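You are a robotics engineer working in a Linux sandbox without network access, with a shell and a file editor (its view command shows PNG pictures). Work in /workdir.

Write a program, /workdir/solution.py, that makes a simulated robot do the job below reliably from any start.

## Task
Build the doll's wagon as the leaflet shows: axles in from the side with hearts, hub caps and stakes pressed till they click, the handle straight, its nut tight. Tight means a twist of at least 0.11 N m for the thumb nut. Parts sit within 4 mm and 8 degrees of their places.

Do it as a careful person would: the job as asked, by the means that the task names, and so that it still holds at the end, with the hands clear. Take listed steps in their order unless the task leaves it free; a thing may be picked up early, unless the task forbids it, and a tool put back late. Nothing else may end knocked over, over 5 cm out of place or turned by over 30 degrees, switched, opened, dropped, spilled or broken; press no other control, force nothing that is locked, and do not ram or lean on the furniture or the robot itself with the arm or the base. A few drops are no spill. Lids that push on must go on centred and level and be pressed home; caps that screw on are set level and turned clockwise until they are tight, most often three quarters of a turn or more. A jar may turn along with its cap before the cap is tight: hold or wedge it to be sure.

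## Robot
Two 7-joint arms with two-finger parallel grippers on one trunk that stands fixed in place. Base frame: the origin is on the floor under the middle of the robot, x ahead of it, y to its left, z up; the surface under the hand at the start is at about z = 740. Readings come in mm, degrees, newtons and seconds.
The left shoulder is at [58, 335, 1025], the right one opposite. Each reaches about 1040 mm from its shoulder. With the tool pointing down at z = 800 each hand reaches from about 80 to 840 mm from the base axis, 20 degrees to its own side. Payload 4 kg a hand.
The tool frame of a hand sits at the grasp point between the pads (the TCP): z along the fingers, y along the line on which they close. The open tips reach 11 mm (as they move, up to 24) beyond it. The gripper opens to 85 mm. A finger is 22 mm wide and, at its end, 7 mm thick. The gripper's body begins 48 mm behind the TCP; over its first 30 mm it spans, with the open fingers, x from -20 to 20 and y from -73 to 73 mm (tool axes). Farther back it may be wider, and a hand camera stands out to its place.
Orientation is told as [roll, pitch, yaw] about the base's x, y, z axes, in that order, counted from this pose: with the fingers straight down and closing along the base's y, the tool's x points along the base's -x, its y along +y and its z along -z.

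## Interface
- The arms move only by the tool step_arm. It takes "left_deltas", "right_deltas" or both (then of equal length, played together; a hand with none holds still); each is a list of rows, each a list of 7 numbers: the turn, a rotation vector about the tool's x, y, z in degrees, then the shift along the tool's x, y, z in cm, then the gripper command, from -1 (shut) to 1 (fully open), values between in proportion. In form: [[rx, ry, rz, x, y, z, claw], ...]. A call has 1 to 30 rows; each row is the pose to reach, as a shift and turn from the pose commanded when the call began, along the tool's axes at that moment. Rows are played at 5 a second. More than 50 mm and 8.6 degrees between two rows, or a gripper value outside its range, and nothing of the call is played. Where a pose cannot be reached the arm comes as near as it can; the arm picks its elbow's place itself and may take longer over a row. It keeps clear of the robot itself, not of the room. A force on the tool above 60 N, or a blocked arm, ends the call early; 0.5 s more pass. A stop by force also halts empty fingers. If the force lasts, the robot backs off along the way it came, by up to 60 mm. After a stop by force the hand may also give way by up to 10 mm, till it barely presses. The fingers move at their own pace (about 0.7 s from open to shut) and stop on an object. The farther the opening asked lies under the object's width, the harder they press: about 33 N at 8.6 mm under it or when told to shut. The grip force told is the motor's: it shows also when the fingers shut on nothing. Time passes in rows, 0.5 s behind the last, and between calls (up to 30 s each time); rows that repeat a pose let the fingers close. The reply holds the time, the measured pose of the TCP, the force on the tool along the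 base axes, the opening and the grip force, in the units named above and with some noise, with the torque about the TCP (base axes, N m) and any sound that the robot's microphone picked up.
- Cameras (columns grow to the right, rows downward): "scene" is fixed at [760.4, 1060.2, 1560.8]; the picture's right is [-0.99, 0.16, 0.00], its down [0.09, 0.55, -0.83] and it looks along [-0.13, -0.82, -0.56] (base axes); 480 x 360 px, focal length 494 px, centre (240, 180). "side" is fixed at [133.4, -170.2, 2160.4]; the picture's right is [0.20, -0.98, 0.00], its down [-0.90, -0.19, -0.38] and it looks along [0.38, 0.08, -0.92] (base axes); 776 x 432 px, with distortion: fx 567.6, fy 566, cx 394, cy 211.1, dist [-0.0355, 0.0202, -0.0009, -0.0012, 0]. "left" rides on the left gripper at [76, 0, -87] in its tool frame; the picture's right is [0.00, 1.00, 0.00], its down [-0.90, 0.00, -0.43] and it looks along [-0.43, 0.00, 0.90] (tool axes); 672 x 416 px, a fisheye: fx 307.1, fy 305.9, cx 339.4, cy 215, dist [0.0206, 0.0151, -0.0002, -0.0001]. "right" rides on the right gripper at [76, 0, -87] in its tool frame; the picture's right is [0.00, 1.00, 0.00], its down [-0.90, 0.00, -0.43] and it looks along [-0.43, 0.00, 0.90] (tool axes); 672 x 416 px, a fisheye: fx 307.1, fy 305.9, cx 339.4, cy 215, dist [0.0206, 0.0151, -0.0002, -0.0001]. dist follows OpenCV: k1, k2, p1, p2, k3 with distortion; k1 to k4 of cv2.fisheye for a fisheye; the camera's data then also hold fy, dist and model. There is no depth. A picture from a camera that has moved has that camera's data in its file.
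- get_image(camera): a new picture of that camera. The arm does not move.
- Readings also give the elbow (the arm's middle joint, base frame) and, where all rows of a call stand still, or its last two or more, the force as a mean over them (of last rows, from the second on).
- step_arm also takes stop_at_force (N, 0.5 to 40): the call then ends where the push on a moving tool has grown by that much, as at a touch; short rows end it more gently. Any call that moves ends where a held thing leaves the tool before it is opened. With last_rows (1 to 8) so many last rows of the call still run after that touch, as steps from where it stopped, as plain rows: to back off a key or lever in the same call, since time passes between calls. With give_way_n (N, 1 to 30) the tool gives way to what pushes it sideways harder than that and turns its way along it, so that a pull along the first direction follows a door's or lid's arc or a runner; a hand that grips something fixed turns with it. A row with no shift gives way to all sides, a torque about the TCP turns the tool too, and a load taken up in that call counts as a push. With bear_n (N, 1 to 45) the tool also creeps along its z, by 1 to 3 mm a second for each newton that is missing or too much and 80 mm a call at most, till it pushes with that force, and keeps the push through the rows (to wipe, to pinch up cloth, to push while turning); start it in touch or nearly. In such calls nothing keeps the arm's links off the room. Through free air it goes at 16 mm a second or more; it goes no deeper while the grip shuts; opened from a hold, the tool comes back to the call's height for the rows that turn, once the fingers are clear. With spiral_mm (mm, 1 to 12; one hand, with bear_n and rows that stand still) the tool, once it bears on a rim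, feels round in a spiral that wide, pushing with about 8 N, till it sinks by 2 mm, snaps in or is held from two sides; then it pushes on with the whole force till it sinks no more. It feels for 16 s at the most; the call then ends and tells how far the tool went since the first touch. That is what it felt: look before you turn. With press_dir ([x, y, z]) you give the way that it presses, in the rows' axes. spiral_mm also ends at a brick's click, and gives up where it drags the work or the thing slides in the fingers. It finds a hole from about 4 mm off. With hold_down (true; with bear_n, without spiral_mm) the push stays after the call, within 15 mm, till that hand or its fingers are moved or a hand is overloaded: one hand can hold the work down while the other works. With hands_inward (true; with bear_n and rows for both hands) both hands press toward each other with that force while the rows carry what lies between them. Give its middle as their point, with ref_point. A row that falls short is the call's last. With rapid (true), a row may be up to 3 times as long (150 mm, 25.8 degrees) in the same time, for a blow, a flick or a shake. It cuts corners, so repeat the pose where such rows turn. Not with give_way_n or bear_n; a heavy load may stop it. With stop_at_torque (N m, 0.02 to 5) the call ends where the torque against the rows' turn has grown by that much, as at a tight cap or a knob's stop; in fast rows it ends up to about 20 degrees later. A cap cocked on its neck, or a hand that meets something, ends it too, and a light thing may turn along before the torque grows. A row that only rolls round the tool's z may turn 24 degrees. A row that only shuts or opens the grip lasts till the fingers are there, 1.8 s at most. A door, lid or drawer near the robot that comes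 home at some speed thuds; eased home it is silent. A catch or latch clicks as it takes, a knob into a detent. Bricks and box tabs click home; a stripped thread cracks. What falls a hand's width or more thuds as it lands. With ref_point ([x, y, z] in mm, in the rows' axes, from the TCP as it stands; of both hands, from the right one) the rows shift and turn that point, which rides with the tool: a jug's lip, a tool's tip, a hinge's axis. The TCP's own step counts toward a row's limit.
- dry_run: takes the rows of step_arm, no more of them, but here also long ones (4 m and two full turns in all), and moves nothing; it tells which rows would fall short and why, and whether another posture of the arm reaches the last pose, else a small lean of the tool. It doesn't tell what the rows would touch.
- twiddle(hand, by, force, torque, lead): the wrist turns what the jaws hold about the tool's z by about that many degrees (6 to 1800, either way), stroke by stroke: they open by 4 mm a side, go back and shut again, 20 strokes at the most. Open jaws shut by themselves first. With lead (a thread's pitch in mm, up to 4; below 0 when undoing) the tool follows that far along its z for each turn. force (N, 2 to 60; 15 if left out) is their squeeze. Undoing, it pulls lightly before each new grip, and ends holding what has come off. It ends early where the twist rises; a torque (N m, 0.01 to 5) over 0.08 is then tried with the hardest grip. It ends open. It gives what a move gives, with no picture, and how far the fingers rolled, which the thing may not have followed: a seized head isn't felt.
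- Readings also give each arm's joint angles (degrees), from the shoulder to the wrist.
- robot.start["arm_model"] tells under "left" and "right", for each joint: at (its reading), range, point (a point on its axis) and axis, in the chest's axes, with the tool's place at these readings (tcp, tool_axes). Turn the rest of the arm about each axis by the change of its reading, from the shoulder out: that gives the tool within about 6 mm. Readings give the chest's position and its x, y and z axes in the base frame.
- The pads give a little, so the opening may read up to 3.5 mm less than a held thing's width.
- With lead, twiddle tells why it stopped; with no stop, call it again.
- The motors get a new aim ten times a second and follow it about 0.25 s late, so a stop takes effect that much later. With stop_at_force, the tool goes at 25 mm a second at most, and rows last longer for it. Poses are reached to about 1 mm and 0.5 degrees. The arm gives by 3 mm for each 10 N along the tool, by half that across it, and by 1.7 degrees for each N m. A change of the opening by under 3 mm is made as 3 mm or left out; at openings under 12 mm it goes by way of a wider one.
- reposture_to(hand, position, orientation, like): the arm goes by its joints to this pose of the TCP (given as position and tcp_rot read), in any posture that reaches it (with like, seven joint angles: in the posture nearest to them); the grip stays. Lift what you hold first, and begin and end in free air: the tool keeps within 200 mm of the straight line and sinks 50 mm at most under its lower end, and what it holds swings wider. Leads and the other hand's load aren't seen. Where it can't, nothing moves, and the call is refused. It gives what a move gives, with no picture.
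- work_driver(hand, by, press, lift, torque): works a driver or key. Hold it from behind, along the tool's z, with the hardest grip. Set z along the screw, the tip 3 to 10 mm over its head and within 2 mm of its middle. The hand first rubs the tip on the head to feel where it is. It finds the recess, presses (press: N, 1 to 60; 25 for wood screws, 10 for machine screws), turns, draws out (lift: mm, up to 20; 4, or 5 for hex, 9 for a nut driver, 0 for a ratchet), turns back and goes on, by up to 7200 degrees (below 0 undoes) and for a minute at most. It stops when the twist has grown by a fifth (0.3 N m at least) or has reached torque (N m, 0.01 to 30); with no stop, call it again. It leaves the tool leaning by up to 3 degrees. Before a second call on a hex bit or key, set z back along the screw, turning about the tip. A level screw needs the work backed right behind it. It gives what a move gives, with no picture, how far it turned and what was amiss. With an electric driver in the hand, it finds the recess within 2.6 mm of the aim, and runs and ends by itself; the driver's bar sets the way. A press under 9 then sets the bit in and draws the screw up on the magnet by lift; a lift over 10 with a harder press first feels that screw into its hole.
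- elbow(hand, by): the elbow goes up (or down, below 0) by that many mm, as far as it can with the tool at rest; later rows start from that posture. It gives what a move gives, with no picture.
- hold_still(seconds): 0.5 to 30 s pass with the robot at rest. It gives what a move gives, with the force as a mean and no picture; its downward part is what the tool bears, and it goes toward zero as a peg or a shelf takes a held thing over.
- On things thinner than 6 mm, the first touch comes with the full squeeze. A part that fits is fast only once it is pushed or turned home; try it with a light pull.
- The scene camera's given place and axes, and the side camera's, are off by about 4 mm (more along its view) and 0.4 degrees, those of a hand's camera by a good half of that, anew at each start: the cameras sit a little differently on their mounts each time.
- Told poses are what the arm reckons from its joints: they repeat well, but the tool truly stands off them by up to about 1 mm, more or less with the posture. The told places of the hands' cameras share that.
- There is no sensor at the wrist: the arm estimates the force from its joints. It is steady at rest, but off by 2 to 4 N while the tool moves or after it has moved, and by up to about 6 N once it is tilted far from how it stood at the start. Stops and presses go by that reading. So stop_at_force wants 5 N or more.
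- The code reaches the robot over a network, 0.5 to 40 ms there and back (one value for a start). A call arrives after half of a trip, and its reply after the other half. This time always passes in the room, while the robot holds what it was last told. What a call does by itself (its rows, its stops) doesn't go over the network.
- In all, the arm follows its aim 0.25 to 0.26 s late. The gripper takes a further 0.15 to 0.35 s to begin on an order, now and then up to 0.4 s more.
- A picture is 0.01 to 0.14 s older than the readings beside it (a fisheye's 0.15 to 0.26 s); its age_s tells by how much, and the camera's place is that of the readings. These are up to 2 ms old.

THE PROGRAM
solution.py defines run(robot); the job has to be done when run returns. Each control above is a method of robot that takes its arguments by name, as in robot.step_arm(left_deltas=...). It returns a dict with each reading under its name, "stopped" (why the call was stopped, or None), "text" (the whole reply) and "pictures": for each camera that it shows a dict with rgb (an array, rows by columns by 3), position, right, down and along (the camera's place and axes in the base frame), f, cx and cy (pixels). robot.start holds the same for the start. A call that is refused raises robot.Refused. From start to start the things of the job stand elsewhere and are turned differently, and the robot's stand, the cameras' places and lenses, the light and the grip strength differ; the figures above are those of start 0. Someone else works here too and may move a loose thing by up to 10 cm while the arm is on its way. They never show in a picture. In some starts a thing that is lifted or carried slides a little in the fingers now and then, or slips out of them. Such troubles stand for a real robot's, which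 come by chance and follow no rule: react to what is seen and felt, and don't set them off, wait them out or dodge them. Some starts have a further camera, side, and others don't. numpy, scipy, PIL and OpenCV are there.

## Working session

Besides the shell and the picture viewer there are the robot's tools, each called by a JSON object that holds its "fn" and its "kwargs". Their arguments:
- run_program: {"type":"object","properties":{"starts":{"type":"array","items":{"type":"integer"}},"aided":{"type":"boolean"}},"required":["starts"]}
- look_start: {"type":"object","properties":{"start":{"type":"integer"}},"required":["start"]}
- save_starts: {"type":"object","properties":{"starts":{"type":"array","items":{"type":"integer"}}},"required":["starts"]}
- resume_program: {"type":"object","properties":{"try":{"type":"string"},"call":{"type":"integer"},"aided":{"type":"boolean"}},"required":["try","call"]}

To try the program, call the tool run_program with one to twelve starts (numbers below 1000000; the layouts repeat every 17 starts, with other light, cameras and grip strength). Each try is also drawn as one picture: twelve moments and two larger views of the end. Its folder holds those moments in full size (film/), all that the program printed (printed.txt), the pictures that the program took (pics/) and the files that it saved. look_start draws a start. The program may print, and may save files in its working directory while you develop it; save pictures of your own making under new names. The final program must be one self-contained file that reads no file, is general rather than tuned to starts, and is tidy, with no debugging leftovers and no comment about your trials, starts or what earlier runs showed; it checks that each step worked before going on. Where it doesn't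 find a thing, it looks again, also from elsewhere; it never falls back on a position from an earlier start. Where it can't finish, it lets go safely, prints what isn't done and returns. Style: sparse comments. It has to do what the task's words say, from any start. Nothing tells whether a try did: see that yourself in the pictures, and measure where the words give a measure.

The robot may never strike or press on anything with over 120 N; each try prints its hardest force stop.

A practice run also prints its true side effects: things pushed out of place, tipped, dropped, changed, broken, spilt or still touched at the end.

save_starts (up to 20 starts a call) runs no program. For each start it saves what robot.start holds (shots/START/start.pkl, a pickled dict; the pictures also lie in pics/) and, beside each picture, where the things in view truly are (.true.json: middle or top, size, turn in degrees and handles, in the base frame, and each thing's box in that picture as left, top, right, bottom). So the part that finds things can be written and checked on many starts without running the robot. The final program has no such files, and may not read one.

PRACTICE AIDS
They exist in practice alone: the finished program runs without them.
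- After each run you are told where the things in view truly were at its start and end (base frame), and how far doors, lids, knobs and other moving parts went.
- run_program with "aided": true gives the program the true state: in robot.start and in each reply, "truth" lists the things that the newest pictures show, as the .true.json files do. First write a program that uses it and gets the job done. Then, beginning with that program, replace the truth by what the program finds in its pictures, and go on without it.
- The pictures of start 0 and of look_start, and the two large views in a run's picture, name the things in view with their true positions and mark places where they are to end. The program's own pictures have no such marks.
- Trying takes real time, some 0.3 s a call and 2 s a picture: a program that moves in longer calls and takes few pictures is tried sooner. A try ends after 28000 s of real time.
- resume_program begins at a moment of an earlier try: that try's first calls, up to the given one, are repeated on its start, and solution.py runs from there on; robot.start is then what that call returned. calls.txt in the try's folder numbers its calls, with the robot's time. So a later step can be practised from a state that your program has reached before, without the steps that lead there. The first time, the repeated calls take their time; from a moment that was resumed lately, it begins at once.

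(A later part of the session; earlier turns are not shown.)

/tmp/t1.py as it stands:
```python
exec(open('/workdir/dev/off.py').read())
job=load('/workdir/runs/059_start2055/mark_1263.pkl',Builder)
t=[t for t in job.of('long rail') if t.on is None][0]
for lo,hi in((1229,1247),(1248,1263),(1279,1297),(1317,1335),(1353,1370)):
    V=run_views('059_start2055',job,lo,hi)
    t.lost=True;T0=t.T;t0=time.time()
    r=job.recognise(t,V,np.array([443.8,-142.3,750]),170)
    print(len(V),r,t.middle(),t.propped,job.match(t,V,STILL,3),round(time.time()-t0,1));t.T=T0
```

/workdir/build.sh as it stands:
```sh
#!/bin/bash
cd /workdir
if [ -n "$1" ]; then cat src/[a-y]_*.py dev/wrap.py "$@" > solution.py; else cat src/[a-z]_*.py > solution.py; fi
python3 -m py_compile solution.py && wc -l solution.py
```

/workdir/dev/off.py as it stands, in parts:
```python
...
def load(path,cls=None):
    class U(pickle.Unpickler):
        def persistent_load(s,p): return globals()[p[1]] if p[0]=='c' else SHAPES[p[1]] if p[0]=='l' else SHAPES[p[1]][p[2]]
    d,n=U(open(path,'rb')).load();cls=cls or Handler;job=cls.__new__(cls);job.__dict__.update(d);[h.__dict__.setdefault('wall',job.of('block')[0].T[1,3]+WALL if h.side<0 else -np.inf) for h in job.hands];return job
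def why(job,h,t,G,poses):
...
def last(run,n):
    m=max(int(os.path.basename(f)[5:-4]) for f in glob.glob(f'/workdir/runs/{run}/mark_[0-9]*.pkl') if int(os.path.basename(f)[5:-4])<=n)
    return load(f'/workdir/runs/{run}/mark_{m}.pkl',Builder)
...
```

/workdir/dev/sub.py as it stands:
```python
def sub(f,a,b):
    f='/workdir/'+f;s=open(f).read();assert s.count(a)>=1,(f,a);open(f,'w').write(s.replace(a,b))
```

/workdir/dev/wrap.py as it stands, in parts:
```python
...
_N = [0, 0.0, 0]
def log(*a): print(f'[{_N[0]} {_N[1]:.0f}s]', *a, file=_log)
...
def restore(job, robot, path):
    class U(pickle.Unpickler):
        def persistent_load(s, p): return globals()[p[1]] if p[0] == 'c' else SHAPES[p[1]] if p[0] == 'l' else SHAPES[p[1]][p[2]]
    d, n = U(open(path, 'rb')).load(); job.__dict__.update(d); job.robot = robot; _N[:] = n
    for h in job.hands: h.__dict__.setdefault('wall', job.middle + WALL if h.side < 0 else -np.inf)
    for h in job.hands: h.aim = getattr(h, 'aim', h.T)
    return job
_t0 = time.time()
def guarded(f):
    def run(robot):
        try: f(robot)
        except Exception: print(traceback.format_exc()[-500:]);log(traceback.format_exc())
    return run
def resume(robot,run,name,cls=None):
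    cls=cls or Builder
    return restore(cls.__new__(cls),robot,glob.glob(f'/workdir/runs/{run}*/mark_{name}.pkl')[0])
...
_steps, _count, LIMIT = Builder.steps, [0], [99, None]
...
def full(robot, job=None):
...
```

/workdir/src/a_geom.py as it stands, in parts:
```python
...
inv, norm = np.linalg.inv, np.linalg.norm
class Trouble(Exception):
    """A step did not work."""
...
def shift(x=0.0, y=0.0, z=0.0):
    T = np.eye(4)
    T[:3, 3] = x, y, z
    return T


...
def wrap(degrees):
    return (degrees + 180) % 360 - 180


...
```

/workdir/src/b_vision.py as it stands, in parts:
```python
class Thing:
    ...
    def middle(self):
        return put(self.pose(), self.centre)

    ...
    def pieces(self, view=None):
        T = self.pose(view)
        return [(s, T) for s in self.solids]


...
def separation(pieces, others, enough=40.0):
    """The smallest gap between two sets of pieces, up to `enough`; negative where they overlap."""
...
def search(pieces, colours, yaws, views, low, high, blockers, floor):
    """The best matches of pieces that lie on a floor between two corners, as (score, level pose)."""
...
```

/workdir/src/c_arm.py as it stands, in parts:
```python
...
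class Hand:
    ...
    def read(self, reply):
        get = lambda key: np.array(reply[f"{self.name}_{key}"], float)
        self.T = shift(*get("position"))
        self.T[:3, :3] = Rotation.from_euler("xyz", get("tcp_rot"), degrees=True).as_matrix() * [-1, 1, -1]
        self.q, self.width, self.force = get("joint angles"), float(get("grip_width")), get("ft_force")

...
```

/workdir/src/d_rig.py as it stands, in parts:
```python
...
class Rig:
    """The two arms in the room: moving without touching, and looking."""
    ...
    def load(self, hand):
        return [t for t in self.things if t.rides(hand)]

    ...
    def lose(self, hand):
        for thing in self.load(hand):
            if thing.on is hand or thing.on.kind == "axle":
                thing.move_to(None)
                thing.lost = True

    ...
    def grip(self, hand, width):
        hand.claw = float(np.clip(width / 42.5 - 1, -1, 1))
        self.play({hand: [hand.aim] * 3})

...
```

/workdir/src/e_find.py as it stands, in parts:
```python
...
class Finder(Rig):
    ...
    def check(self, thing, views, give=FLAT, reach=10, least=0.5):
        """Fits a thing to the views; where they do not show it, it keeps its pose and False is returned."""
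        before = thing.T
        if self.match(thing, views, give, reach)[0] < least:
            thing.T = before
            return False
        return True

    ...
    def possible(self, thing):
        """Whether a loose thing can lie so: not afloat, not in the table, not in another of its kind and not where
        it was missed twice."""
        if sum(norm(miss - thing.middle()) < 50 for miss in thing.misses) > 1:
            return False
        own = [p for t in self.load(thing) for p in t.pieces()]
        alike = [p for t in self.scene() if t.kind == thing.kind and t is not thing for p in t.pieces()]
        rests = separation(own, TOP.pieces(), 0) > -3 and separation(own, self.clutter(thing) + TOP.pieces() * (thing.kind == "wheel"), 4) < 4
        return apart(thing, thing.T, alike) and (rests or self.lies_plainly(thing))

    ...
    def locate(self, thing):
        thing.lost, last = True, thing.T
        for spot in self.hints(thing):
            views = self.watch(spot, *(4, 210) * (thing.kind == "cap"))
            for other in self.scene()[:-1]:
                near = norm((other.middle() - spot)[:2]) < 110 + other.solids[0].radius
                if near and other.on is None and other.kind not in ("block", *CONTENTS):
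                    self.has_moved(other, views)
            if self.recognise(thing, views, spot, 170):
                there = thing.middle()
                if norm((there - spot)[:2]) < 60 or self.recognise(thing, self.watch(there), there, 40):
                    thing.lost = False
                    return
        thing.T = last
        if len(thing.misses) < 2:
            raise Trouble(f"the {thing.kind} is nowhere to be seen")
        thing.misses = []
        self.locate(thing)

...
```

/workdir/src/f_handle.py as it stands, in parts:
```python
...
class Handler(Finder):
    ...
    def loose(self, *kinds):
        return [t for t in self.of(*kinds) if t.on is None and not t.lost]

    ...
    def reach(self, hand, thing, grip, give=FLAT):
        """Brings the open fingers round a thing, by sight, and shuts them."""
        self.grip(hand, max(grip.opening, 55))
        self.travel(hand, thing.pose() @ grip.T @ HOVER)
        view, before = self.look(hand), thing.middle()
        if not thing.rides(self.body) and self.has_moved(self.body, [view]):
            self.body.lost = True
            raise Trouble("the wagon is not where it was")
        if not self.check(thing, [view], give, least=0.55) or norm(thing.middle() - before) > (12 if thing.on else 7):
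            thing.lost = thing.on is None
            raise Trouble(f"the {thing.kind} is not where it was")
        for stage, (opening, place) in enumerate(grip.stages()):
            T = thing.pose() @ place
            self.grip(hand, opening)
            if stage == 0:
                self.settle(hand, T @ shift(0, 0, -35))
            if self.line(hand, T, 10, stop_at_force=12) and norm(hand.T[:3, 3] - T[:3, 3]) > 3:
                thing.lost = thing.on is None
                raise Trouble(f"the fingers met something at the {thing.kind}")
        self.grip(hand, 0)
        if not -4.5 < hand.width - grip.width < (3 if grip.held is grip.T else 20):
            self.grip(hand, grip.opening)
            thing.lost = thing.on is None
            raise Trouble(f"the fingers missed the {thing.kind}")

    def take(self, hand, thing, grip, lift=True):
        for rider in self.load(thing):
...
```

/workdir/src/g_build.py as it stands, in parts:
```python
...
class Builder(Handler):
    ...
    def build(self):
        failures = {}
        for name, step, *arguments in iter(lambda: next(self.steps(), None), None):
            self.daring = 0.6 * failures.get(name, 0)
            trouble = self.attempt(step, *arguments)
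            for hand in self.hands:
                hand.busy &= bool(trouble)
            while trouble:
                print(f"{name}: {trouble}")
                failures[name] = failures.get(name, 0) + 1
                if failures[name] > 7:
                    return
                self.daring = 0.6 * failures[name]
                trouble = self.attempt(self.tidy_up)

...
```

```bash
cd /workdir && python3 - <<'E'
exec(open('/workdir/dev/sub.py').read())
sub('src/e_find.py','''        it was missed twice."""
        if sum(norm(miss - thing.middle()) < 50 for miss in thing.misses) > 1:
            return False
''','''        it was missed again and again."""
        if sum(separation(thing.pieces(), miss, 2) < 2 for miss in thing.misses) > 2:
            return False
''')
sub('src/e_find.py','len(thing.misses) < 2','len(thing.misses) < 3')
sub('src/f_handle.py','''        if not self.check(thing, [view], give, least=0.55)''','''        thing.misses += [thing.pieces()] * (thing.on is None and thing is not self.body)
        if not self.check(thing, [view], give, least=0.55)''')
sub('src/f_handle.py','''            raise Trouble(f"the fingers missed the {thing.kind}")
''','''            raise Trouble(f"the fingers missed the {thing.kind}")
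        thing.misses = []
''')
sub('src/g_build.py','failures[name] > 7','failures[name] > 9')
sub('dev/wrap.py',"    for h in job.hands: h.aim = getattr(h, 'aim', h.T)\n","    for h in job.hands: h.aim = getattr(h, 'aim', h.T)\n    for t in job.things: t.__dict__.setdefault('misses', [])\n")
sub('dev/off.py',"for h in job.hands];return job","for h in job.hands];[t.__dict__.setdefault('misses',[]) for t in job.things];return job")
E
python3 /tmp/t1.py; grep -n daring src/*.py | cut -c1-170
cat > dev/y3.py <<'E'
LIMIT[:] = 12, 'rear rail'
@guarded
def run(robot):
    job = resume(robot, '059_start2055', '1263')
    t = job.loose('long rail')[0]; t.T = shift(443, -142, 960); job.locate(t); full(robot, job)
E
./build.sh dev/y3.py
```

```text
2 False [ 527.1  -139.08  837.33] True (np.float64(0.0), np.float64(-7.0)) 4.2
2 False [ 527.1  -139.08  837.33] True (np.float64(0.05223880597014925), np.float64(-81.89999999999999)) 3.9
2 False [ 527.1  -139.08  837.33] True (np.float64(0.36538461538461536), np.float64(-16.400000000000006)) 3.8
2 False [ 527.1  -139.08  837.33] True (np.float64(0.3788546255506608), np.float64(-12.699999999999989)) 4.4
2 False [ 527.1  -139.08  837.33] True (np.float64(0.38427947598253276), np.float64(-10.699999999999989)) 4.3
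src/f_handle.py:112:        self.zones, self.daring, self.dice = {}, 0.0, np.random.default_rng(1)
src/f_handle.py:136:                    yield cost + 2 * sweeps + self.daring * self.dice.random(), hand, grip
src/f_handle.py:153:                    known[key] += self.daring * self.dice.random() + 0.8 * max(hand.side * T[1, 2], 0)
src/f_handle.py:283:            if best[0] < 1.2 + rank / 15 + self.daring or rank > 70:
src/f_handle.py:296:            if mover is thing or self.daring or not self.burden(mover):
src/f_handle.py:357:                self.move_aside(things[self.dice.integers(len(things)) if self.daring else 0])
src/f_handle.py:365:        if choice and not self.daring > 2:
src/g_build.py:238:        if self.daring or not self.choose(self.loose("axle"), goals):
src/g_build.py:529:        for x in () if self.daring else AXLES:
src/g_build.py:575:        kept = [t for t in self.of("axle") if t.on is self.left and len(self.load(t)) > 1 and self.daring < 2]
src/g_build.py:588:            self.daring = 0.6 * failures.get(name, 0)
src/g_build.py:597:                self.daring = 0.6 * failures[name]
2299 solution.py
```

{"fn": "resume_program", "kwargs": {"try": "059_start2055", "call": 1263}}

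```text
start 2055: the program ran to its end; ended at 2251 s after 107 calls; force stops 0; side effects: none; picture: runs/060_start2055/film.png
truly, at the start (base frame, mm): doll wagon body middle [643.0, 60.0, 768.0], turned 95.0 degrees; wagon axle middle [659.0, 331.0, 761.0], turned -178.0 degrees; wagon wheel middle [528.0, 437.0, 774.0], turned -106.0 degrees; wagon wheel middle [505.0, 361.0, 774.0], turned -106.0 degrees; wagon axle middle [703.0, 333.0, 761.0], turned -178.0 degrees; wagon wheel middle [582.0, 422.0, 774.0], turned -106.0 degrees; wagon wheel middle [559.0, 345.0, 774.0], turned -106.0 degrees; long side rail middle [866.0, -310.0, 745.0], turned -137.0 degrees; short end rail middle [670.0, -183.0, 745.0], turned -167.0 degrees; long side rail middle [450.0, -42.0, 745.0], turned -25.0 degrees; short end rail middle [473.0, -216.0, 745.0], turned 32.0 degrees; wagon handle middle [450.0, 163.0, 744.0], turned 132.0 degrees; hub cap middle [751.0, 222.0, 746.0], turned -136.0 degrees; hub cap middle [563.0, 249.0, 746.0], turned -100.0 degrees; corner stake middle [480.0, -9.0, 748.0], turned -153.0 degrees; corner stake middle [577.0, 232.0, 748.0], turned -84.0 degrees
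truly, at the end (base frame, mm): doll wagon body middle [489.0, -117.0, 782.0], turned 80.0 degrees; wagon axle middle [495.0, -91.0, 767.0], turned 80.0 degrees; wagon wheel middle [556.0, -102.0, 768.0], turned -100.0 degrees; wagon wheel middle [409.0, -204.0, 768.0], turned -100.0 degrees; wagon axle middle [472.0, -215.0, 767.0], turned -100.0 degrees; wagon wheel middle [533.0, -225.0, 768.0], turned 80.0 degrees; wagon wheel middle [430.0, -80.0, 768.0], turned -100.0 degrees; long side rail middle [440.0, -145.0, 827.0], turned -100.0 degrees; short end rail middle [670.0, -183.0, 745.0], turned -167.0 degrees; long side rail middle [524.0, -160.0, 827.0], turned 80.0 degrees; short end rail middle [470.0, -365.0, 745.0], turned -30.0 degrees; wagon handle middle [450.0, 163.0, 744.0], turned 132.0 degrees; hub cap middle [417.0, -78.0, 767.0], turned -100.0 degrees; hub cap middle [394.0, -201.0, 767.0], turned 80.0 degrees; corner stake middle [509.0, -246.0, 826.0], turned -54.0 degrees; corner stake middle [426.0, -231.0, 826.0], turned -39.0 degrees
halt rear rail 2251
```

```bash
cd /workdir && cat dev/drops.py dev/y5.py; python3 - <<'E'
import glob,re,collections
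C=collections.Counter();n=0
for f in sorted(glob.glob('/workdir/runs/0[45][0-9]_*/log.txt')):
    if not re.search('04[679]|05[14579]',f): continue
    n+=1;L=open(f).read().split('\n');last={}
    for l in L:
        m=re.search(r'> take (left|right) ([a-z ]+?) +\[',l)
        if m: last[m[1]]=m[2]
        m=re.search(r'TROUBLE something slipped from the (\w+) hand (.*)',l)
        if m: C[last.get(m[1]),re.findall(r"'(\w+):",m[2])[-2]]+=1
print(n,sum(C.values()));print(sorted(C.items(),key=lambda x:-x[1]))
E
```

```text
def dropper(plan, seed):
    rng = np.random.default_rng(seed); _present = Builder.present
    def present(self, hand, thing, place):
        if plan.get(thing.kind, 0) > 0:
            for _ in range(30):
                off = np.r_[rng.uniform(-90, 110), rng.uniform(-70, 70), rng.uniform(30, 90)]
                T = shift(*put(self.body.pose(), off) - put(self.body.pose() @ place, thing.centre) * [1, 1, 0] + Z * (50 - put(self.body.pose() @ place, thing.centre)[2])) @ self.body.pose() @ place
                T = about(put(T, thing.centre), turn(Z * rng.uniform(-50, 50))) @ T @ inv(thing.T)
                try: self.travel(hand, T)
                except NoWay: continue
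                plan[thing.kind] -= 1; log('INJ drop', thing.kind, off)
                self.grip(hand, 60); self.lose(hand); self.troubles = 0
                raise Trouble('injected drop')
        return _present(self, hand, thing, place)
    Builder.present = present
LIMIT[:] = 5, None
dropper({'long rail': 3, 'short rail': 3, 'handle': 2, 'nut': 2}, 1)
def go(robot):
    job=resume(robot,'055_start2043','1017'); full(robot,job)
run = guarded(go)
64 47
[(('short rail', 'travel'), 10), (('stake', 'travel'), 9), (('handle', 'travel'), 4), (('stake', 'lines'), 4), (('wheel', 'travel'), 4), (('long rail', 'travel'), 3), (('axle', 'travel'), 2), (('body', 'travel'), 2), (('cap', 'lines'), 1), (('nut', 'lines'), 1), (('axle', 'lines'), 1), (('handle', 'lines'), 1), (('body', 'lines'), 1), (('cap', 'travel'), 1), (('short rail', 'lines'), 1), (('body', 'turn_over'), 1), (('long rail', 'lines'), 1)]
```

```bash
cd /workdir && cat > dev/y6.py <<'E'
LIMIT[:] = 6, None
_play = Rig.play; _rng = [None]
def _dropping(self, paths, **k):
    f = sys._getframe(1); names = []
    while f and len(names) < 4: names.append(f.f_code.co_name); f = f.f_back
    (hand, poses), *rest = paths.items()
    if not rest and self.load(hand) and hand.claw == -1 and (names[0] == 'travel' or 'lift' in names) and _rng[0].random() < 0.065:
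        i = int(_rng[0].integers(1, len(poses) + 1)); _play(self, {hand: poses[:i]})
        kind = [t.kind for t in self.load(hand)]; log('INJ drop', kind, hand.T[:3, 3]); print('INJ', *kind, _N[0])
        hand.claw = float(np.clip((hand.width + 14) / 42.5 - 1, -1, 1))
        _play(self, {hand: (poses[i:i + 2] + [hand.aim] * 0 or [hand.aim])}); self.grip(hand, hand.width + 14)
        self.lose(hand); self.troubles = 0
        raise Trouble('injected')
    return _play(self, paths, **k)
Rig.play = _dropping
def go(robot):
    _rng[0] = np.random.default_rng(int(robot.start['pictures']['left']['rgb'].sum())); full(robot)
run = guarded(go)
E
./build.sh dev/y6.py
```

```text
2312 solution.py
```

{"fn": "run_program", "kwargs": {"starts": [2061,2062,2063,2064,2065,2066,2067,2068]}}

```text
start 2061: the program ran to its end; ended at 2243 s after 1171 calls; force stops 0; side effects: none; picture: runs/061_start2061/film.png
truly, at the start (base frame, mm): doll wagon body middle [598.0, -77.0, 768.0], turned 90.0 degrees; wagon axle middle [729.0, 286.0, 761.0], turned 166.0 degrees; wagon wheel middle [466.0, 310.0, 774.0], turned -66.0 degrees; wagon wheel middle [499.0, 237.0, 774.0], turned -66.0 degrees; wagon axle middle [772.0, 275.0, 761.0], turned 166.0 degrees; wagon wheel middle [517.0, 333.0, 774.0], turned -66.0 degrees; wagon wheel middle [550.0, 260.0, 774.0], turned -66.0 degrees; long side rail middle [578.0, -317.0, 745.0], turned 9.0 degrees; short end rail middle [797.0, -365.0, 745.0], turned -82.0 degrees; long side rail middle [591.0, -526.0, 745.0], turned 29.0 degrees; short end rail middle [738.0, -322.0, 745.0], turned -97.0 degrees; wagon handle middle [439.0, -148.0, 744.0], turned 125.0 degrees; hub cap middle [588.0, 122.0,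 746.0], turned -61.0 degrees; hub cap middle [436.0, 75.0, 746.0], turned -166.0 degrees; corner stake middle [752.0, 130.0, 748.0], turned 15.0 degrees; corner stake middle [467.0, -144.0, 752.0], turned -4.0 degrees
truly, at the end (base frame, mm): doll wagon body middle [483.0, -278.0, 774.0], turned 179.0 degrees; wagon axle middle [457.0, -280.0, 790.0], turned -5.0 degrees; wagon wheel middle [579.0, -345.0, 796.0], turned 11.0 degrees; wagon wheel middle [456.0, -341.0, 794.0], turned 0.0 degrees; wagon axle middle [581.0, -284.0, 792.0], turned -6.0 degrees; wagon wheel middle [587.0, -97.0, 747.0], turned -48.0 degrees; wagon wheel middle [454.0, -122.0, 747.0], turned -150.0 degrees; long side rail middle [578.0, -320.0, 745.0], turned 7.0 degrees; short end rail middle [797.0, -365.0, 745.0], turned -82.0 degrees; long side rail middle [591.0, -526.0, 745.0], turned 29.0 degrees; short end rail middle [738.0, -322.0, 745.0], turned -97.0 degrees; wagon handle middle [290.0, 33.0, 744.0], turned 30.0 degrees; hub cap middle [588.0, 122.0, 746.0], turned -61.0 degrees; hub cap middle [390.0, 93.0, 749.0], turned 94.0 degrees; corner stake middle [752.0, 130.0, 748.0], turned 15.0 degrees; corner stake middle [330.0, -47.0, 748.0], turned 152.0 degrees
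front axle: something slipped from the left hand
INJ wheel axle 217
front axle: injected
INJ wheel axle 377
rear axle: injected
rear axle: the wheel is not where it was
rear axle: the wheel is not where it was
INJ axle 517
rear axle: injected
INJ body wheel wheel axle axle 637
second front wheel: injected
second front wheel: the wheel is not where it was
INJ wheel 781
second rear wheel: injected
INJ wheel 848
second rear wheel: injected
INJ wheel 890
second rear wheel: injected
INJ cap 981
front hub cap: injected
INJ body wheel wheel wheel wheel axle axle 1024
front hub cap: injected
front hub cap: the body is not where it was
front hub cap: the body is not where it was
front hub cap: the body is not where it was
front hub cap: the body is not where it was
front hub cap: the body is not where it was
front hub cap: the body is not where it was
halt troubles 2243

start 2062: the program ran to its end; ended at 2204 s after 1157 calls; force stops 0; side effects: none; picture: runs/061_start2062/film.png
truly, at the start (base frame, mm): doll wagon body middle [605.0, -51.0, 768.0], turned 90.0 degrees; wagon axle middle [750.0, 267.0, 761.0], turned -179.0 degrees; wagon wheel middle [487.0, 293.0, 774.0], turned -84.0 degrees; wagon wheel middle [495.0, 213.0, 774.0], turned -84.0 degrees; wagon axle middle [794.0, 268.0, 761.0], turned -179.0 degrees; wagon wheel middle [543.0, 299.0, 774.0], turned -84.0 degrees; wagon wheel middle [550.0, 219.0, 774.0], turned -84.0 degrees; long side rail middle [602.0, -350.0, 745.0], turned -3.0 degrees; short end rail middle [467.0, -173.0, 745.0], turned -138.0 degrees; long side rail middle [608.0, -462.0, 745.0], turned -148.0 degrees; short end rail middle [809.0, -360.0, 745.0], turned 2.0 degrees; wagon handle middle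 [656.0, -233.0, 744.0], turned -4.0 degrees; hub cap middle [342.0, 69.0, 746.0], turned 155.0 degrees; hub cap middle [612.0, 120.0, 746.0], turned -139.0 degrees; corner stake middle [491.0, 85.0, 748.0], turned -146.0 degrees; corner stake middle [506.0, -283.0, 748.0], turned 35.0 degrees
truly, at the end (base frame, mm): doll wagon body middle [509.0, -77.0, 782.0], turned 79.0 degrees; wagon axle middle [514.0, -52.0, 767.0], turned 78.0 degrees; wagon wheel middle [428.0, -161.0, 768.0], turned -101.0 degrees; wagon wheel middle [552.0, -185.0, 768.0], turned 79.0 degrees; wagon axle middle [492.0, -173.0, 767.0], turned 79.0 degrees; wagon wheel middle [450.0, -39.0, 768.0], turned -102.0 degrees; wagon wheel middle [575.0, -64.0, 768.0], turned 79.0 degrees; long side rail middle [602.0, -350.0, 745.0], turned -3.0 degrees; short end rail middle [410.0, -346.0, 745.0], turned -180.0 degrees; long side rail middle [543.0, -120.0, 827.0], turned -101.0 degrees; short end rail middle [809.0, -360.0, 745.0], turned 2.0 degrees; wagon handle middle [656.0, -233.0, 744.0], turned -4.0 degrees; hub cap middle [414.0, -158.0, 767.0], turned -101.0 degrees; hub cap middle [436.0, -36.0, 767.0], turned 79.0 degrees; corner stake middle [445.0, -190.0, 826.0], turned 48.0 degrees; corner stake middle [560.0, -35.0, 826.0], turned -71.0 degrees
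INJ cap 492
rear hub cap: injected
INJ stake 858
front right stake: injected
INJ stake 909
front right stake: injected
front right stake: something slipped from the right hand
INJ long rail 1120
right rail: injected
right rail: the wagon cannot be moved
right rail: the wagon cannot be moved
right rail: the wagon cannot be moved
right rail: the wagon cannot be moved
right rail: the wagon cannot be moved
right rail: the wagon cannot be moved
halt troubles 2204

start 2063: the program ran to its end; ended at 4687 s after 2602 calls; force stops 0; side effects: wg wheel on the floor; picture: runs/061_start2063/film.png
truly, at the start (base frame, mm): doll wagon body middle [617.0, -167.0, 768.0], turned 91.0 degrees; wagon axle middle [694.0, 229.0, 761.0], turned 157.0 degrees; wagon wheel middle [537.0, 240.0, 774.0], turned -96.0 degrees; wagon wheel middle [529.0, 161.0, 774.0], turned -96.0 degrees; wagon axle middle [734.0, 212.0, 761.0], turned 157.0 degrees; wagon wheel middle [593.0, 235.0, 774.0], turned -96.0 degrees; wagon wheel middle [585.0, 155.0, 774.0], turned -96.0 degrees; long side rail middle [431.0, -368.0, 745.0], turned -12.0 degrees; short end rail middle [733.0, -552.0, 745.0], turned -117.0 degrees; long side rail middle [447.0, -506.0, 745.0], turned 143.0 degrees; short end rail middle [766.0, -437.0, 745.0], turned -164.0 degrees; wagon handle middle [466.0, -62.0, 744.0], turned 99.0 degrees; hub cap middle [662.0, 19.0, 746.0], turned -62.0 degrees; hub cap middle [803.0, 171.0, 746.0], turned -102.0 degrees; corner stake middle [595.0, 5.0, 748.0], turned 147.0 degrees; corner stake middle [551.0, -402.0, 748.0], turned 18.0 degrees
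truly, at the end (base frame, mm): doll wagon body middle [497.0, -114.0, 781.0], turned 78.0 degrees; wagon axle middle [477.0, -211.0, 768.0], turned 75.0 degrees; wagon wheel middle [413.0, -198.0, 768.0], turned -102.0 degrees; wagon wheel middle [563.0, -102.0, 768.0], turned -102.0 degrees; wagon axle middle [503.0, -89.0, 764.0], turned 87.0 degrees; wagon wheel middle [-324.0, 775.0, 28.0], turned -174.0 degrees; wagon wheel middle [538.0, -224.0, 768.0], turned -101.0 degrees; long side rail middle [431.0, -368.0, 745.0], turned -12.0 degrees; short end rail middle [733.0, -552.0, 745.0], turned -117.0 degrees; long side rail middle [447.0, -506.0, 745.0], turned 143.0 degrees; short end rail middle [766.0, -437.0, 745.0], turned -164.0 degrees; wagon handle middle [390.0, 82.0, 744.0], turned -120.0 degrees; hub cap middle [426.0, -72.0, 760.0], turned -104.0 degrees; hub cap middle [400.0, -195.0, 766.0], turned 83.0 degrees; corner stake middle [512.0, -241.0, 831.0], turned -146.0 degrees; corner stake middle [465.0, -54.0, 823.0], turned -78.0 degrees
INJ body 90
front axle: injected
INJ wheel axle 253
rear axle: injected
rear axle: the wheel is not where it was
INJ body wheel wheel axle axle 458
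second front wheel: injected
INJ wheel 508
second front wheel: injected
second rear wheel: the wheel is not at its place
second rear wheel: the fingers missed the wheel
second rear wheel: the wheel is not at its place
INJ body wheel wheel wheel axle axle 803
second rear wheel: injected
second rear wheel: the wheel is not at its place
INJ wheel 939
second rear wheel: injected
INJ wheel 989
second rear wheel: injected
second rear wheel: the wagon is not where it was
turning the wagon over: the handle is not where it was
INJ stake 1937
rear left stake: injected
INJ stake 2007
rear left stake: injected
INJ stake 2086
rear right stake: injected
INJ stake 2157
front left stake: injected
INJ stake 2213
front left stake: injected
INJ stake 2257
front left stake: injected
front left stake: the fingers missed the stake
pressing the left stakes: a stake did not click
pressing the left stakes: a stake did not click
pressing the left stakes: a stake did not click
pressing the left stakes: a stake did not click
pressing the left stakes: a stake did not click
halt troubles 4687

start 2064: the program ran to its end; ended at 1523 s after 781 calls; force stops 0; side effects: none; picture: runs/061_start2064/film.png
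truly, at the start (base frame, mm): doll wagon body middle [615.0, -187.0, 768.0], turned 84.0 degrees; wagon axle middle [617.0, 181.0, 761.0], turned 151.0 degrees; wagon wheel middle [440.0, 129.0, 774.0], turned -116.0 degrees; wagon wheel middle [404.0, 57.0, 774.0], turned -116.0 degrees; wagon axle middle [655.0, 159.0, 761.0], turned 151.0 degrees; wagon wheel middle [490.0, 104.0, 774.0], turned -116.0 degrees; wagon wheel middle [455.0, 33.0, 774.0], turned -116.0 degrees; long side rail middle [608.0, -408.0, 745.0], turned -9.0 degrees; short end rail middle [746.0, -374.0, 745.0], turned -95.0 degrees; long side rail middle [662.0, -603.0, 745.0], turned 105.0 degrees; short end rail middle [855.0, -483.0, 745.0], turned 36.0 degrees; wagon handle middle [406.0, -194.0, 744.0], turned -73.0 degrees; hub cap middle [517.0, -113.0, 746.0], turned -39.0 degrees; hub cap middle [737.0, 255.0, 746.0], turned 3.0 degrees; corner stake middle [702.0, -1.0, 748.0], turned -15.0 degrees; corner stake middle [497.0, -258.0, 748.0], turned -80.0 degrees
truly, at the end (base frame, mm): doll wagon body middle [565.0, -177.0, 768.0], turned -10.0 degrees; wagon axle middle [604.0, -91.0, 782.0], turned -179.0 degrees; wagon wheel middle [444.0, 134.0, 774.0], turned -122.0 degrees; wagon wheel middle [603.0, -97.0, 781.0], turned 169.0 degrees; wagon axle middle [514.0, 6.0, 768.0], turned 140.0 degrees; wagon wheel middle [486.0, 107.0, 774.0], turned -122.0 degrees; wagon wheel middle [514.0, 7.0, 768.0], turned 174.0 degrees; long side rail middle [608.0, -408.0, 745.0], turned -9.0 degrees; short end rail middle [746.0, -374.0, 745.0], turned -95.0 degrees; long side rail middle [662.0, -603.0, 745.0], turned 105.0 degrees; short end rail middle [855.0, -483.0,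 745.0], turned 36.0 degrees; wagon handle middle [290.0, -85.0, 744.0], turned -150.0 degrees; hub cap middle [310.0, -5.0, 746.0], turned -23.0 degrees; hub cap middle [737.0, 255.0, 746.0], turned 3.0 degrees; corner stake middle [702.0, -1.0, 748.0], turned -15.0 degrees; corner stake middle [497.0, -258.0, 748.0], turned -80.0 degrees
front axle: the wheel is not on the axle
front axle: something slipped from the left hand
front axle: the wagon is not where it was
front axle: something slipped from the left hand
INJ body 419
front axle: injected
INJ body 442
front axle: injected
INJ body 468
front axle: injected
front axle: the wheel is not where it was
INJ wheel axle 708
front axle: injected
INJ wheel axle 771
front axle: injected
left: ['front axle', 'rear axle'] 1508

start 2065: the program ran to its end; ended at 2328 s after 1293 calls; force stops 0; side effects: none; picture: runs/061_start2065/film.png
truly, at the start (base frame, mm): doll wagon body middle [619.0, -58.0, 768.0], turned 90.0 degrees; wagon axle middle [674.0, 248.0, 761.0], turned -180.0 degrees; wagon wheel middle [515.0, 249.0, 774.0], turned -69.0 degrees; wagon wheel middle [544.0, 174.0, 774.0], turned -69.0 degrees; wagon axle middle [718.0, 248.0, 761.0], turned -180.0 degrees; wagon wheel middle [567.0, 269.0, 774.0], turned -69.0 degrees; wagon wheel middle [596.0, 194.0, 774.0], turned -69.0 degrees; long side rail middle [568.0, -344.0, 745.0], turned -4.0 degrees; short end rail middle [808.0, -457.0, 745.0], turned 53.0 degrees; long side rail middle [560.0, -390.0, 745.0], turned 1.0 degrees; short end rail middle [567.0, -463.0, 745.0], turned -24.0 degrees; wagon handle middle [397.0, -133.0, 744.0], turned 21.0 degrees; hub cap middle [755.0, 349.0, 746.0], turned 111.0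 degrees; hub cap middle [724.0, 101.0, 746.0], turned -13.0 degrees; corner stake middle [482.0, 95.0, 748.0], turned 139.0 degrees; corner stake middle [698.0, -220.0, 748.0], turned 151.0 degrees
truly, at the end (base frame, mm): doll wagon body middle [527.0, -150.0, 768.0], turned 1.0 degrees; wagon axle middle [369.0, 132.0, 746.0], turned -69.0 degrees; wagon wheel middle [551.0, -88.0, 782.0], turned -179.0 degrees; wagon wheel middle [572.0, 185.0, 763.0], turned -63.0 degrees; wagon axle middle [552.0, -150.0, 783.0], turned 0.0 degrees; wagon wheel middle [572.0, 273.0, 774.0], turned -66.0 degrees; wagon wheel middle [604.0, 200.0, 774.0], turned -67.0 degrees; long side rail middle [568.0, -344.0, 745.0], turned -4.0 degrees; short end rail middle [808.0, -457.0, 745.0], turned 53.0 degrees; long side rail middle [560.0, -390.0, 745.0], turned 1.0 degrees; short end rail middle [567.0, -463.0, 745.0], turned -24.0 degrees; wagon handle middle [307.0, -67.0, 744.0], turned -178.0 degrees; hub cap middle [755.0, 349.0, 746.0], turned 111.0 degrees; hub cap middle [724.0, 101.0, 746.0], turned -13.0 degrees; corner stake middle [485.0, 79.0, 748.0], turned -83.0 degrees; corner stake middle [698.0, -220.0, 748.0], turned 151.0 degrees
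INJ handle 104
front axle: injected
INJ axle 173
front axle: injected
INJ wheel axle 233
front axle: injected
INJ axle 286
front axle: injected
INJ axle 334
front axle: injected
rear axle: the wheel is not on the axle
rear axle: the wheel is nowhere to be seen
rear axle: the wheel is nowhere to be seen
rear axle: the wheel is nowhere to be seen
rear axle: the wheel is nowhere to be seen
rear axle: the wheel is nowhere to be seen
halt troubles 2328

start 2066: the program ran to its end; ended at 3013 s after 1711 calls; force stops 0; side effects: none; picture: runs/061_start2066/film.png
truly, at the start (base frame, mm): doll wagon body middle [587.0, -76.0, 768.0], turned 89.0 degrees; wagon axle middle [673.0, 170.0, 761.0], turned -176.0 degrees; wagon wheel middle [549.0, 201.0, 774.0], turned -95.0 degrees; wagon wheel middle [542.0, 122.0, 774.0], turned -95.0 degrees; wagon axle middle [717.0, 174.0, 761.0], turned -176.0 degrees; wagon wheel middle [605.0, 197.0, 774.0], turned -95.0 degrees; wagon wheel middle [598.0, 117.0, 774.0], turned -95.0 degrees; long side rail middle [566.0, -486.0, 745.0], turned 3.0 degrees; short end rail middle [751.0, -363.0, 745.0], turned -87.0 degrees; long side rail middle [595.0, -442.0, 745.0], turned 0.0 degrees; short end rail middle [873.0, -391.0, 745.0], turned 86.0 degrees; wagon handle middle [677.0, -310.0, 744.0], turned -81.0 degrees; hub cap middle [420.0, 129.0, 746.0], turned -39.0 degrees; hub cap middle [862.0, 179.0, 746.0], turned -38.0 degrees; corner stake middle [690.0, -165.0, 748.0], turned 90.0 degrees; corner stake middle [908.0, -387.0, 748.0], turned 80.0 degrees
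truly, at the end (base frame, mm): doll wagon body middle [489.0, -141.0, 782.0], turned 80.0 degrees; wagon axle middle [493.0, -116.0, 767.0], turned 80.0 degrees; wagon wheel middle [407.0, -225.0, 768.0], turned -100.0 degrees; wagon wheel middle [555.0, -127.0, 768.0], turned -100.0 degrees; wagon axle middle [472.0, -236.0, 767.0], turned 80.0 degrees; wagon wheel middle [429.0, -104.0, 768.0], turned -100.0 degrees; wagon wheel middle [532.0, -248.0, 768.0], turned -100.0 degrees; long side rail middle [441.0, -169.0, 827.0], turned -101.0 degrees; short end rail middle [467.0, -263.0, 837.0], turned -10.0 degrees; long side rail middle [524.0, -184.0, 827.0], turned -100.0 degrees; short end rail middle [499.0, -92.0, 837.0], turned -10.0 degrees; wagon handle middle [458.0, -61.0, 769.0], turned 176.0 degrees; hub cap middle [415.0, -102.0, 767.0], turned -100.0 degrees; hub cap middle [394.0, -222.0, 767.0], turned 80.0 degrees; corner stake middle [425.0, -254.0, 826.0], turned -56.0 degrees; corner stake middle [508.0, -269.0, 826.0], turned -57.0 degrees
INJ wheel 321
second front wheel: injected
INJ cap 482
rear hub cap: injected
INJ cap 540
rear hub cap: injected
INJ cap 643
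rear hub cap: injected
INJ body wheel wheel wheel wheel axle axle cap cap 791
turning the wagon over: injected
INJ body wheel wheel wheel wheel axle axle cap cap 813
turning the wagon over: injected
INJ body wheel wheel wheel wheel axle axle cap cap 835
turning the wagon over: injected
INJ stake 1082
front left stake: injected
INJ stake 1123
front left stake: injected
front left stake: the fingers missed the stake
INJ nut 1320
pressing the left stakes: injected
INJ long rail 1402
right rail: injected
INJ long rail 1476
left rail: injected
INJ handle 1675
handle: injected
handle: the wagon cannot be moved
handle: the wagon cannot be moved
handle: the wagon cannot be moved
handle: the wagon cannot be moved
handle: the wagon cannot be moved
handle: the wagon cannot be moved
halt troubles 3013

start 2067: the program ran to its end; ended at 3504 s after 1781 calls; force stops 0; side effects: none; picture: runs/061_start2067/film.png
truly, at the start (base frame, mm): doll wagon body middle [616.0, -53.0, 768.0], turned 91.0 degrees; wagon axle middle [656.0, 201.0, 761.0], turned 165.0 degrees; wagon wheel middle [526.0, 277.0, 774.0], turned -89.0 degrees; wagon wheel middle [528.0, 197.0, 774.0], turned -89.0 degrees; wagon axle middle [698.0, 190.0, 761.0], turned 165.0 degrees; wagon wheel middle [582.0, 278.0, 774.0], turned -89.0 degrees; wagon wheel middle [584.0, 198.0, 774.0], turned -89.0 degrees; long side rail middle [567.0, -395.0, 745.0], turned 1.0 degrees; short end rail middle [839.0, -437.0, 745.0], turned -21.0 degrees; long side rail middle [442.0, -483.0, 745.0], turned 9.0 degrees; short end rail middle [647.0, -525.0, 745.0], turned -124.0 degrees; wagon handle middle [456.0, -235.0, 744.0], turned -154.0 degrees; hub cap middle [807.0, 164.0,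 746.0], turned 170.0 degrees; hub cap middle [443.0, 203.0, 746.0], turned -60.0 degrees; corner stake middle [549.0, -340.0, 748.0], turned -141.0 degrees; corner stake middle [462.0, -8.0, 748.0], turned -136.0 degrees
truly, at the end (base frame, mm): doll wagon body middle [490.0, -119.0, 782.0], turned 80.0 degrees; wagon axle middle [474.0, -216.0, 767.0], turned 80.0 degrees; wagon wheel middle [535.0, -226.0, 768.0], turned -100.0 degrees; wagon wheel middle [555.0, -105.0, 768.0], turned -100.0 degrees; wagon axle middle [496.0, -94.0, 767.0], turned -101.0 degrees; wagon wheel middle [410.0, -204.0, 768.0], turned 79.0 degrees; wagon wheel middle [432.0, -82.0, 768.0], turned -101.0 degrees; long side rail middle [525.0, -162.0, 827.0], turned -100.0 degrees; short end rail middle [500.0, -69.0, 837.0], turned 169.0 degrees; long side rail middle [443.0, -146.0, 827.0], turned 80.0 degrees; short end rail middle [469.0, -240.0, 837.0], turned -11.0 degrees; wagon handle middle [517.0, 27.0, 784.0], turned 80.0 degrees; hub cap middle [396.0, -202.0, 767.0], turned -100.0 degrees; hub cap middle [418.0, -80.0, 767.0], turned -101.0 degrees; corner stake middle [540.0, -76.0, 826.0], turned 50.0 degrees; corner stake middle [510.0, -247.0, 826.0], turned 98.0 degrees
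INJ axle 140
front axle: injected
INJ wheel axle 192
front axle: injected
INJ axle 303
rear axle: injected
INJ cap 531
front hub cap: injected
INJ cap 577
front hub cap: injected
INJ cap 625
front hub cap: injected
turning the wagon over: the fingers missed the handle
turning the wagon over: the body is not where it was
INJ stake 1169
front right stake: injected
INJ stake 1212
front right stake: injected
INJ stake 1261
front right stake: injected
INJ long rail 1409
right rail: injected
left: [] 3481

start 2068: the program ran to its end; ended at 1344 s after 672 calls; force stops 0; side effects: none; picture: runs/061_start2068/film.png
truly, at the start (base frame, mm): doll wagon body middle [582.0, -157.0, 768.0], turned 90.0 degrees; wagon axle middle [692.0, 185.0, 761.0], turned 168.0 degrees; wagon wheel middle [546.0, 224.0, 774.0], turned -99.0 degrees; wagon wheel middle [534.0, 145.0, 774.0], turned -99.0 degrees; wagon axle middle [735.0, 176.0, 761.0], turned 168.0 degrees; wagon wheel middle [601.0, 216.0, 774.0], turned -99.0 degrees; wagon wheel middle [589.0, 137.0, 774.0], turned -99.0 degrees; long side rail middle [870.0, -474.0, 745.0], turned -101.0 degrees; short end rail middle [691.0, -238.0, 745.0], turned -82.0 degrees; long side rail middle [548.0, -533.0, 745.0], turned -10.0 degrees; short end rail middle [729.0, -388.0, 745.0], turned -97.0 degrees; wagon handle middle [483.0, -398.0, 744.0], turned -11.0 degrees; hub cap middle [557.0, 38.0, 746.0], turned 33.0 degrees; hub cap middle [676.0, -127.0, 746.0], turned 39.0 degrees; corner stake middle [642.0, -404.0, 748.0], turned 158.0 degrees; corner stake middle [800.0, -403.0, 748.0], turned -55.0 degrees
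truly, at the end (base frame, mm): doll wagon body middle [689.0, 26.0, 782.0], turned 26.0 degrees; wagon axle middle [714.0, 36.0, 767.0], turned 26.0 degrees; wagon wheel middle [741.0, -20.0, 768.0], turned 26.0 degrees; wagon wheel middle [627.0, -74.0, 768.0], turned -155.0 degrees; wagon axle middle [601.0, -17.0, 767.0], turned 25.0 degrees; wagon wheel middle [573.0, 42.0, 768.0], turned -154.0 degrees; wagon wheel middle [686.0, 94.0, 768.0], turned -155.0 degrees; long side rail middle [870.0, -474.0, 745.0], turned -101.0 degrees; short end rail middle [691.0, -238.0, 745.0], turned -82.0 degrees; long side rail middle [548.0, -533.0, 745.0], turned -10.0 degrees; short end rail middle [729.0, -388.0, 745.0], turned -97.0 degrees; wagon handle middle [483.0, -398.0, 744.0], turned -11.0 degrees; hub cap middle [679.0, 107.0, 767.0], turned 26.0 degrees; hub cap middle [567.0, 54.0, 767.0], turned 25.0 degrees; corner stake middle [642.0, -404.0, 748.0], turned 158.0 degrees; corner stake middle [800.0, -403.0, 748.0], turned -55.0 degrees
INJ body wheel wheel axle axle 286
second front wheel: injected
INJ wheel 342
second front wheel: injected
INJ body wheel wheel wheel wheel axle axle cap cap 598
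turning the wagon over: injected
rear left stake: the wagon cannot be moved
rear left stake: the wagon cannot be moved
rear left stake: the wagon cannot be moved
rear left stake: the wagon cannot be moved
rear left stake: the wagon cannot be moved
rear left stake: the wagon cannot be moved
halt troubles 1344
```

```bash
cd /workdir && ./lg 061_start2064 'TROUBLE|INJ' 120 | head -5; n=$(./lg 061_start2064 'TROUBLE' | head -1 | sed 's/^\[\([0-9]*\).*/\1/'); ./lg 061_start2064 . 190 | awk -v n=$n '{k=substr($1,2)+0} k>=n-30 && k<=n+1' | grep -v MARK | tail -36; grep -c "not on the axle" runs/05[4-9]*/log.txt | grep -v ":0"
```

```text
[193 373s] TROUBLE the wheel is not on the axle ['full:2293', 'build:2108', '_att:2273', 'attempt:2123', 'fit_axle:1787'
[280 560s] TROUBLE something slipped from the left hand ['fit_axle:1802', 'line:756', 'lines:753', '_dropping:2308', 'pl
[330 657s] TROUBLE the wagon is not where it was ['build:2108', '_att:2273', 'attempt:2123', 'fit_axle:1788', 'still_the
[331 660s] TROUBLE something slipped from the left hand ['g:2253', 'tidy_up:2097', 'travel:843', '_dropping:2308', 'play
[419 836s] INJ drop ['body'] [520.6 -7. 826.3]
[163 311s] step_ l 5 [620.6 187. 810.3] w 20.5 F [1.1 0.7 0.1] 
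[164 314s] step_ l 7 [620.8 187.4 775.3] w 20.5 F [1.4 0.4 0.9] {'stop_at_force': 12} 
[165 315s] step_ l 3 [620.8 187.3 775.4] w 5.5 F [1.4 0.2 0.2] 
[166 317s] step_ l 8 [621.2 187.6 835.7] w 5.5 F [ 1.3 0.6 -2.2] 
[167 321s] step_ l 14 [472.5 186. 867.9] w 5.5 F [0.1 1.1 0.2] 
[168 324s] step_ l 13 [334.9 185.3 898.1] w 5.5 F [-0.6 0.5 -2.2] 
[169 326s] step_ l 6 [334.2 185.1 838.5] w 5.5 F [-1. -0.5 0.3] 
[170 329s] step_ r 13 [498. -39.4 915.2] w 55.7 F [-1.1 -0.7 0.5] 
[171 332s] step_ r 13 [441.1 79.2 915.4] w 55.7 F [ 0.9 -1.9 0.3] 
[175 334s] fit#24 <genexpr> wheel on - q=0.94 ok moved [-0.3 1.2 -0. ] [-0.1 0.3 0.4] 
[175 334s] fit#25 in_hand axle 2 snug final [-0.1 -0. -0.9] q=0.87/0.88 gain 1 snug [-0.1 0. -0.6] slid [-0.1 0.1 -1. ] 0.3 was now 
[176 339s] step_ r 16 [ 371.4 -361.1 999.7] w 55.7 F [1.9 1.3 0.3] 
[177 341s] step_ l 6 [348.5 178.4 801.3] w 5.5 F [-0.5 0.1 0.5] 
[178 344s] step_ l 17 [364.7 170. 799.9] w 5.5 F [ 0.6 0.6 -2.6] {'stop_at_force': 5}  stopped in row 12 (left hand): FORCE
[179 346s] step_ l 9 [364.8 170.4 806.8] w 5.5 F [ 0. 0.1 -1.3] 
[180 348s] step_ l 8 [364.5 170.7 876.8] w 5.5 F [ 1.3 -0.2 -1.5] 
[181 351s] step_ l 12 [484.5 95. 872.4] w 5.5 F [-0.4 -0.5 -0.5] 
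[182 354s] step_ l 12 [604.3 20.8 868.6] w 5.5 F [-0.5 0.4 0.2] 
[183 356s] step_ l 8 [604.6 21.2 868.2] w 5.5 F [-1.3 -1.4 0.1] 
[184 358s] step_ l 9 [604. 20.9 867.7] w 5.5 F [-0.3 0.3 -0.9] 
[185 360s] step_ l 5 [624.3 13. 827.1] w 5.5 F [-0.2 0.8 -1.1] 
[186 364s] step_ r 11 [ 418.5 -302. 1008.8] w 55.7 F [-1.1 0.3 0.6] 
[187 366s] step_ r 11 [ 454.3 -223.6 1010.5] w 55.7 F [-0.4 0.9 1.2] 
[188 369s] step_ r 11 [ 469.9 -139.1 1009.5] w 55.7 F [-1. -0.9 2.4] 
[189 371s] step_ r 9 [528.7 -61.8 975.3] w 55.7 F [-1. 1.5 2.4] 
[193 373s] TROUBLE the wheel is not on the axle ['full:2293', 'build:2108', '_att:2273', 'attempt:2123', 'fit_axle:1787']
[193 373s] > tidy_up
[194 387s] step_ l 11 [624.9 12.2 764.5] w 5.5 F [-0.3 0. 0.1] {'stop_at_force': 8} 
```

```bash
cd /workdir && n=$(./lg 061_start2065 'TROUBLE the wheel is not on' | head -1 | sed 's/^\[\([0-9]*\).*/\1/'); ./lg 061_start2065 . 190 | awk -v n=$n '{k=substr($1,2)+0} k>=n-32 && k<=n+1' | grep -v MARK | tail -36
```

```text
[454 901s] step_ l 7 [646.6 18.6 765.1] w 19.9 F [1. 1.6 1.6] {'stop_at_force': 12} 
[455 903s] step_ l 3 [646.4 18.8 766.1] w 5.5 F [1.4 1.6 1.6] 
[456 905s] step_ l 8 [646.3 18.5 826.1] w 5.5 F [ 0.6 0.6 -0.5] 
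[457 907s] step_ l 6 [646.6 19. 886. ] w 5.5 F [0.4 0.5 0.3] 
[458 910s] step_ l 10 [592. 63.5 892. ] w 5.5 F [ 0.9 0.2 -0.9] 
[459 912s] step_ l 10 [533.2 112.8 897.4] w 5.5 F [-0.2 0.3 -0.5] 
[460 914s] step_ l 9 [485.8 152.4 903.5] w 5.5 F [ 0. -0.6 -0.1] 
[461 916s] step_ l 6 [485.2 152.3 843.2] w 5.5 F [1.2 1.3 0.4] 
[462 918s] step_ r 6 [ 464. -284.1 1006.3] w 50.4 F [-0.7 0.8 2.5] 
[463 920s] step_ r 6 [ 549.5 -174.8 1000.9] w 50.4 F [ 0. -0.7 1.5] 
[464 922s] step_ r 6 [599.9 -46.8 980.2] w 50.4 F [-0.7 -1.3 1.3] 
[465 923s] step_ r 6 [607.2 73.8 953. ] w 50.4 F [-0.1 -1.3 0.7] 
[469 926s] fit#79 <genexpr> wheel on - q=0.79 ok moved [6.6 2.5 0. ] [-0.2 0.6 -0.8] 
[469 926s] fit#80 in_hand axle 2 snug final [0.2 0.2 0.2] q=0.80/0.80 gain -1 snug [0.2 0.2 0.2] slid [0.3 0.1 0.4] -0.1 was now 
[470 929s] step_ r 9 [ 548.8 -173.7 997.1] w 50.4 F [ 0.2 -0.2 1.5] 
[471 932s] step_ r 9 [ 370.9 -360.4 1001.2] w 50.4 F [0.7 0.7 1.9] 
[472 934s] step_ l 6 [507.4 161.9 808.2] w 5.5 F [-1.5 -0.2 4.2] 
[473 937s] step_ l 17 [539. 173.6 804.3] w 5.5 F [ 0. -0.3 1.5] {'stop_at_force': 5} 
[474 940s] step_ l 9 [537. 172.8 811.4] w 5.5 F [ 0.1 0.1 -0.9] 
[475 942s] step_ l 8 [537. 172.8 881.7] w 5.5 F [ 0.5 0. -0.3] 
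[476 945s] step_ l 12 [532.3 111.5 877.3] w 5.5 F [-0.3 1. 0.7] 
[477 948s] step_ l 12 [526.9 49.8 873.7] w 5.5 F [ 0.1 -0.1 0.8] 
[478 950s] repos l 0 [526.5 49.9 873.9] w 5.5 F [-0.6 0.7 0.1] 
[479 952s] step_ l 8 [526.8 50.1 873.2] w 5.5 F [ 1.1 0.8 -0.1] 
[480 955s] step_ l 9 [527.3 50. 873.4] w 5.5 F [0.6 0.5 0.6] 
[481 957s] step_ l 7 [425.2 43.5 833.5] w 5.5 F [ 0.2 1.5 -0.4] 
[482 960s] step_ r 12 [ 451.9 -114. 915.4] w 50.4 F [-0.3 -1.1 2. ] 
[486 962s] TROUBLE the wheel is not on the axle ['full:2293', 'build:2108', '_att:2273', 'attempt:2123', 'fit_axle:1787']
[486 962s] > tidy_up
[486 962s] > set_down left axle [425.3 34.2 813.8]
[487 966s] step_ r 12 [ 369.7 -360.6 999.6] w 50.4 F [ 0.8 -0.2 2.5] 
```

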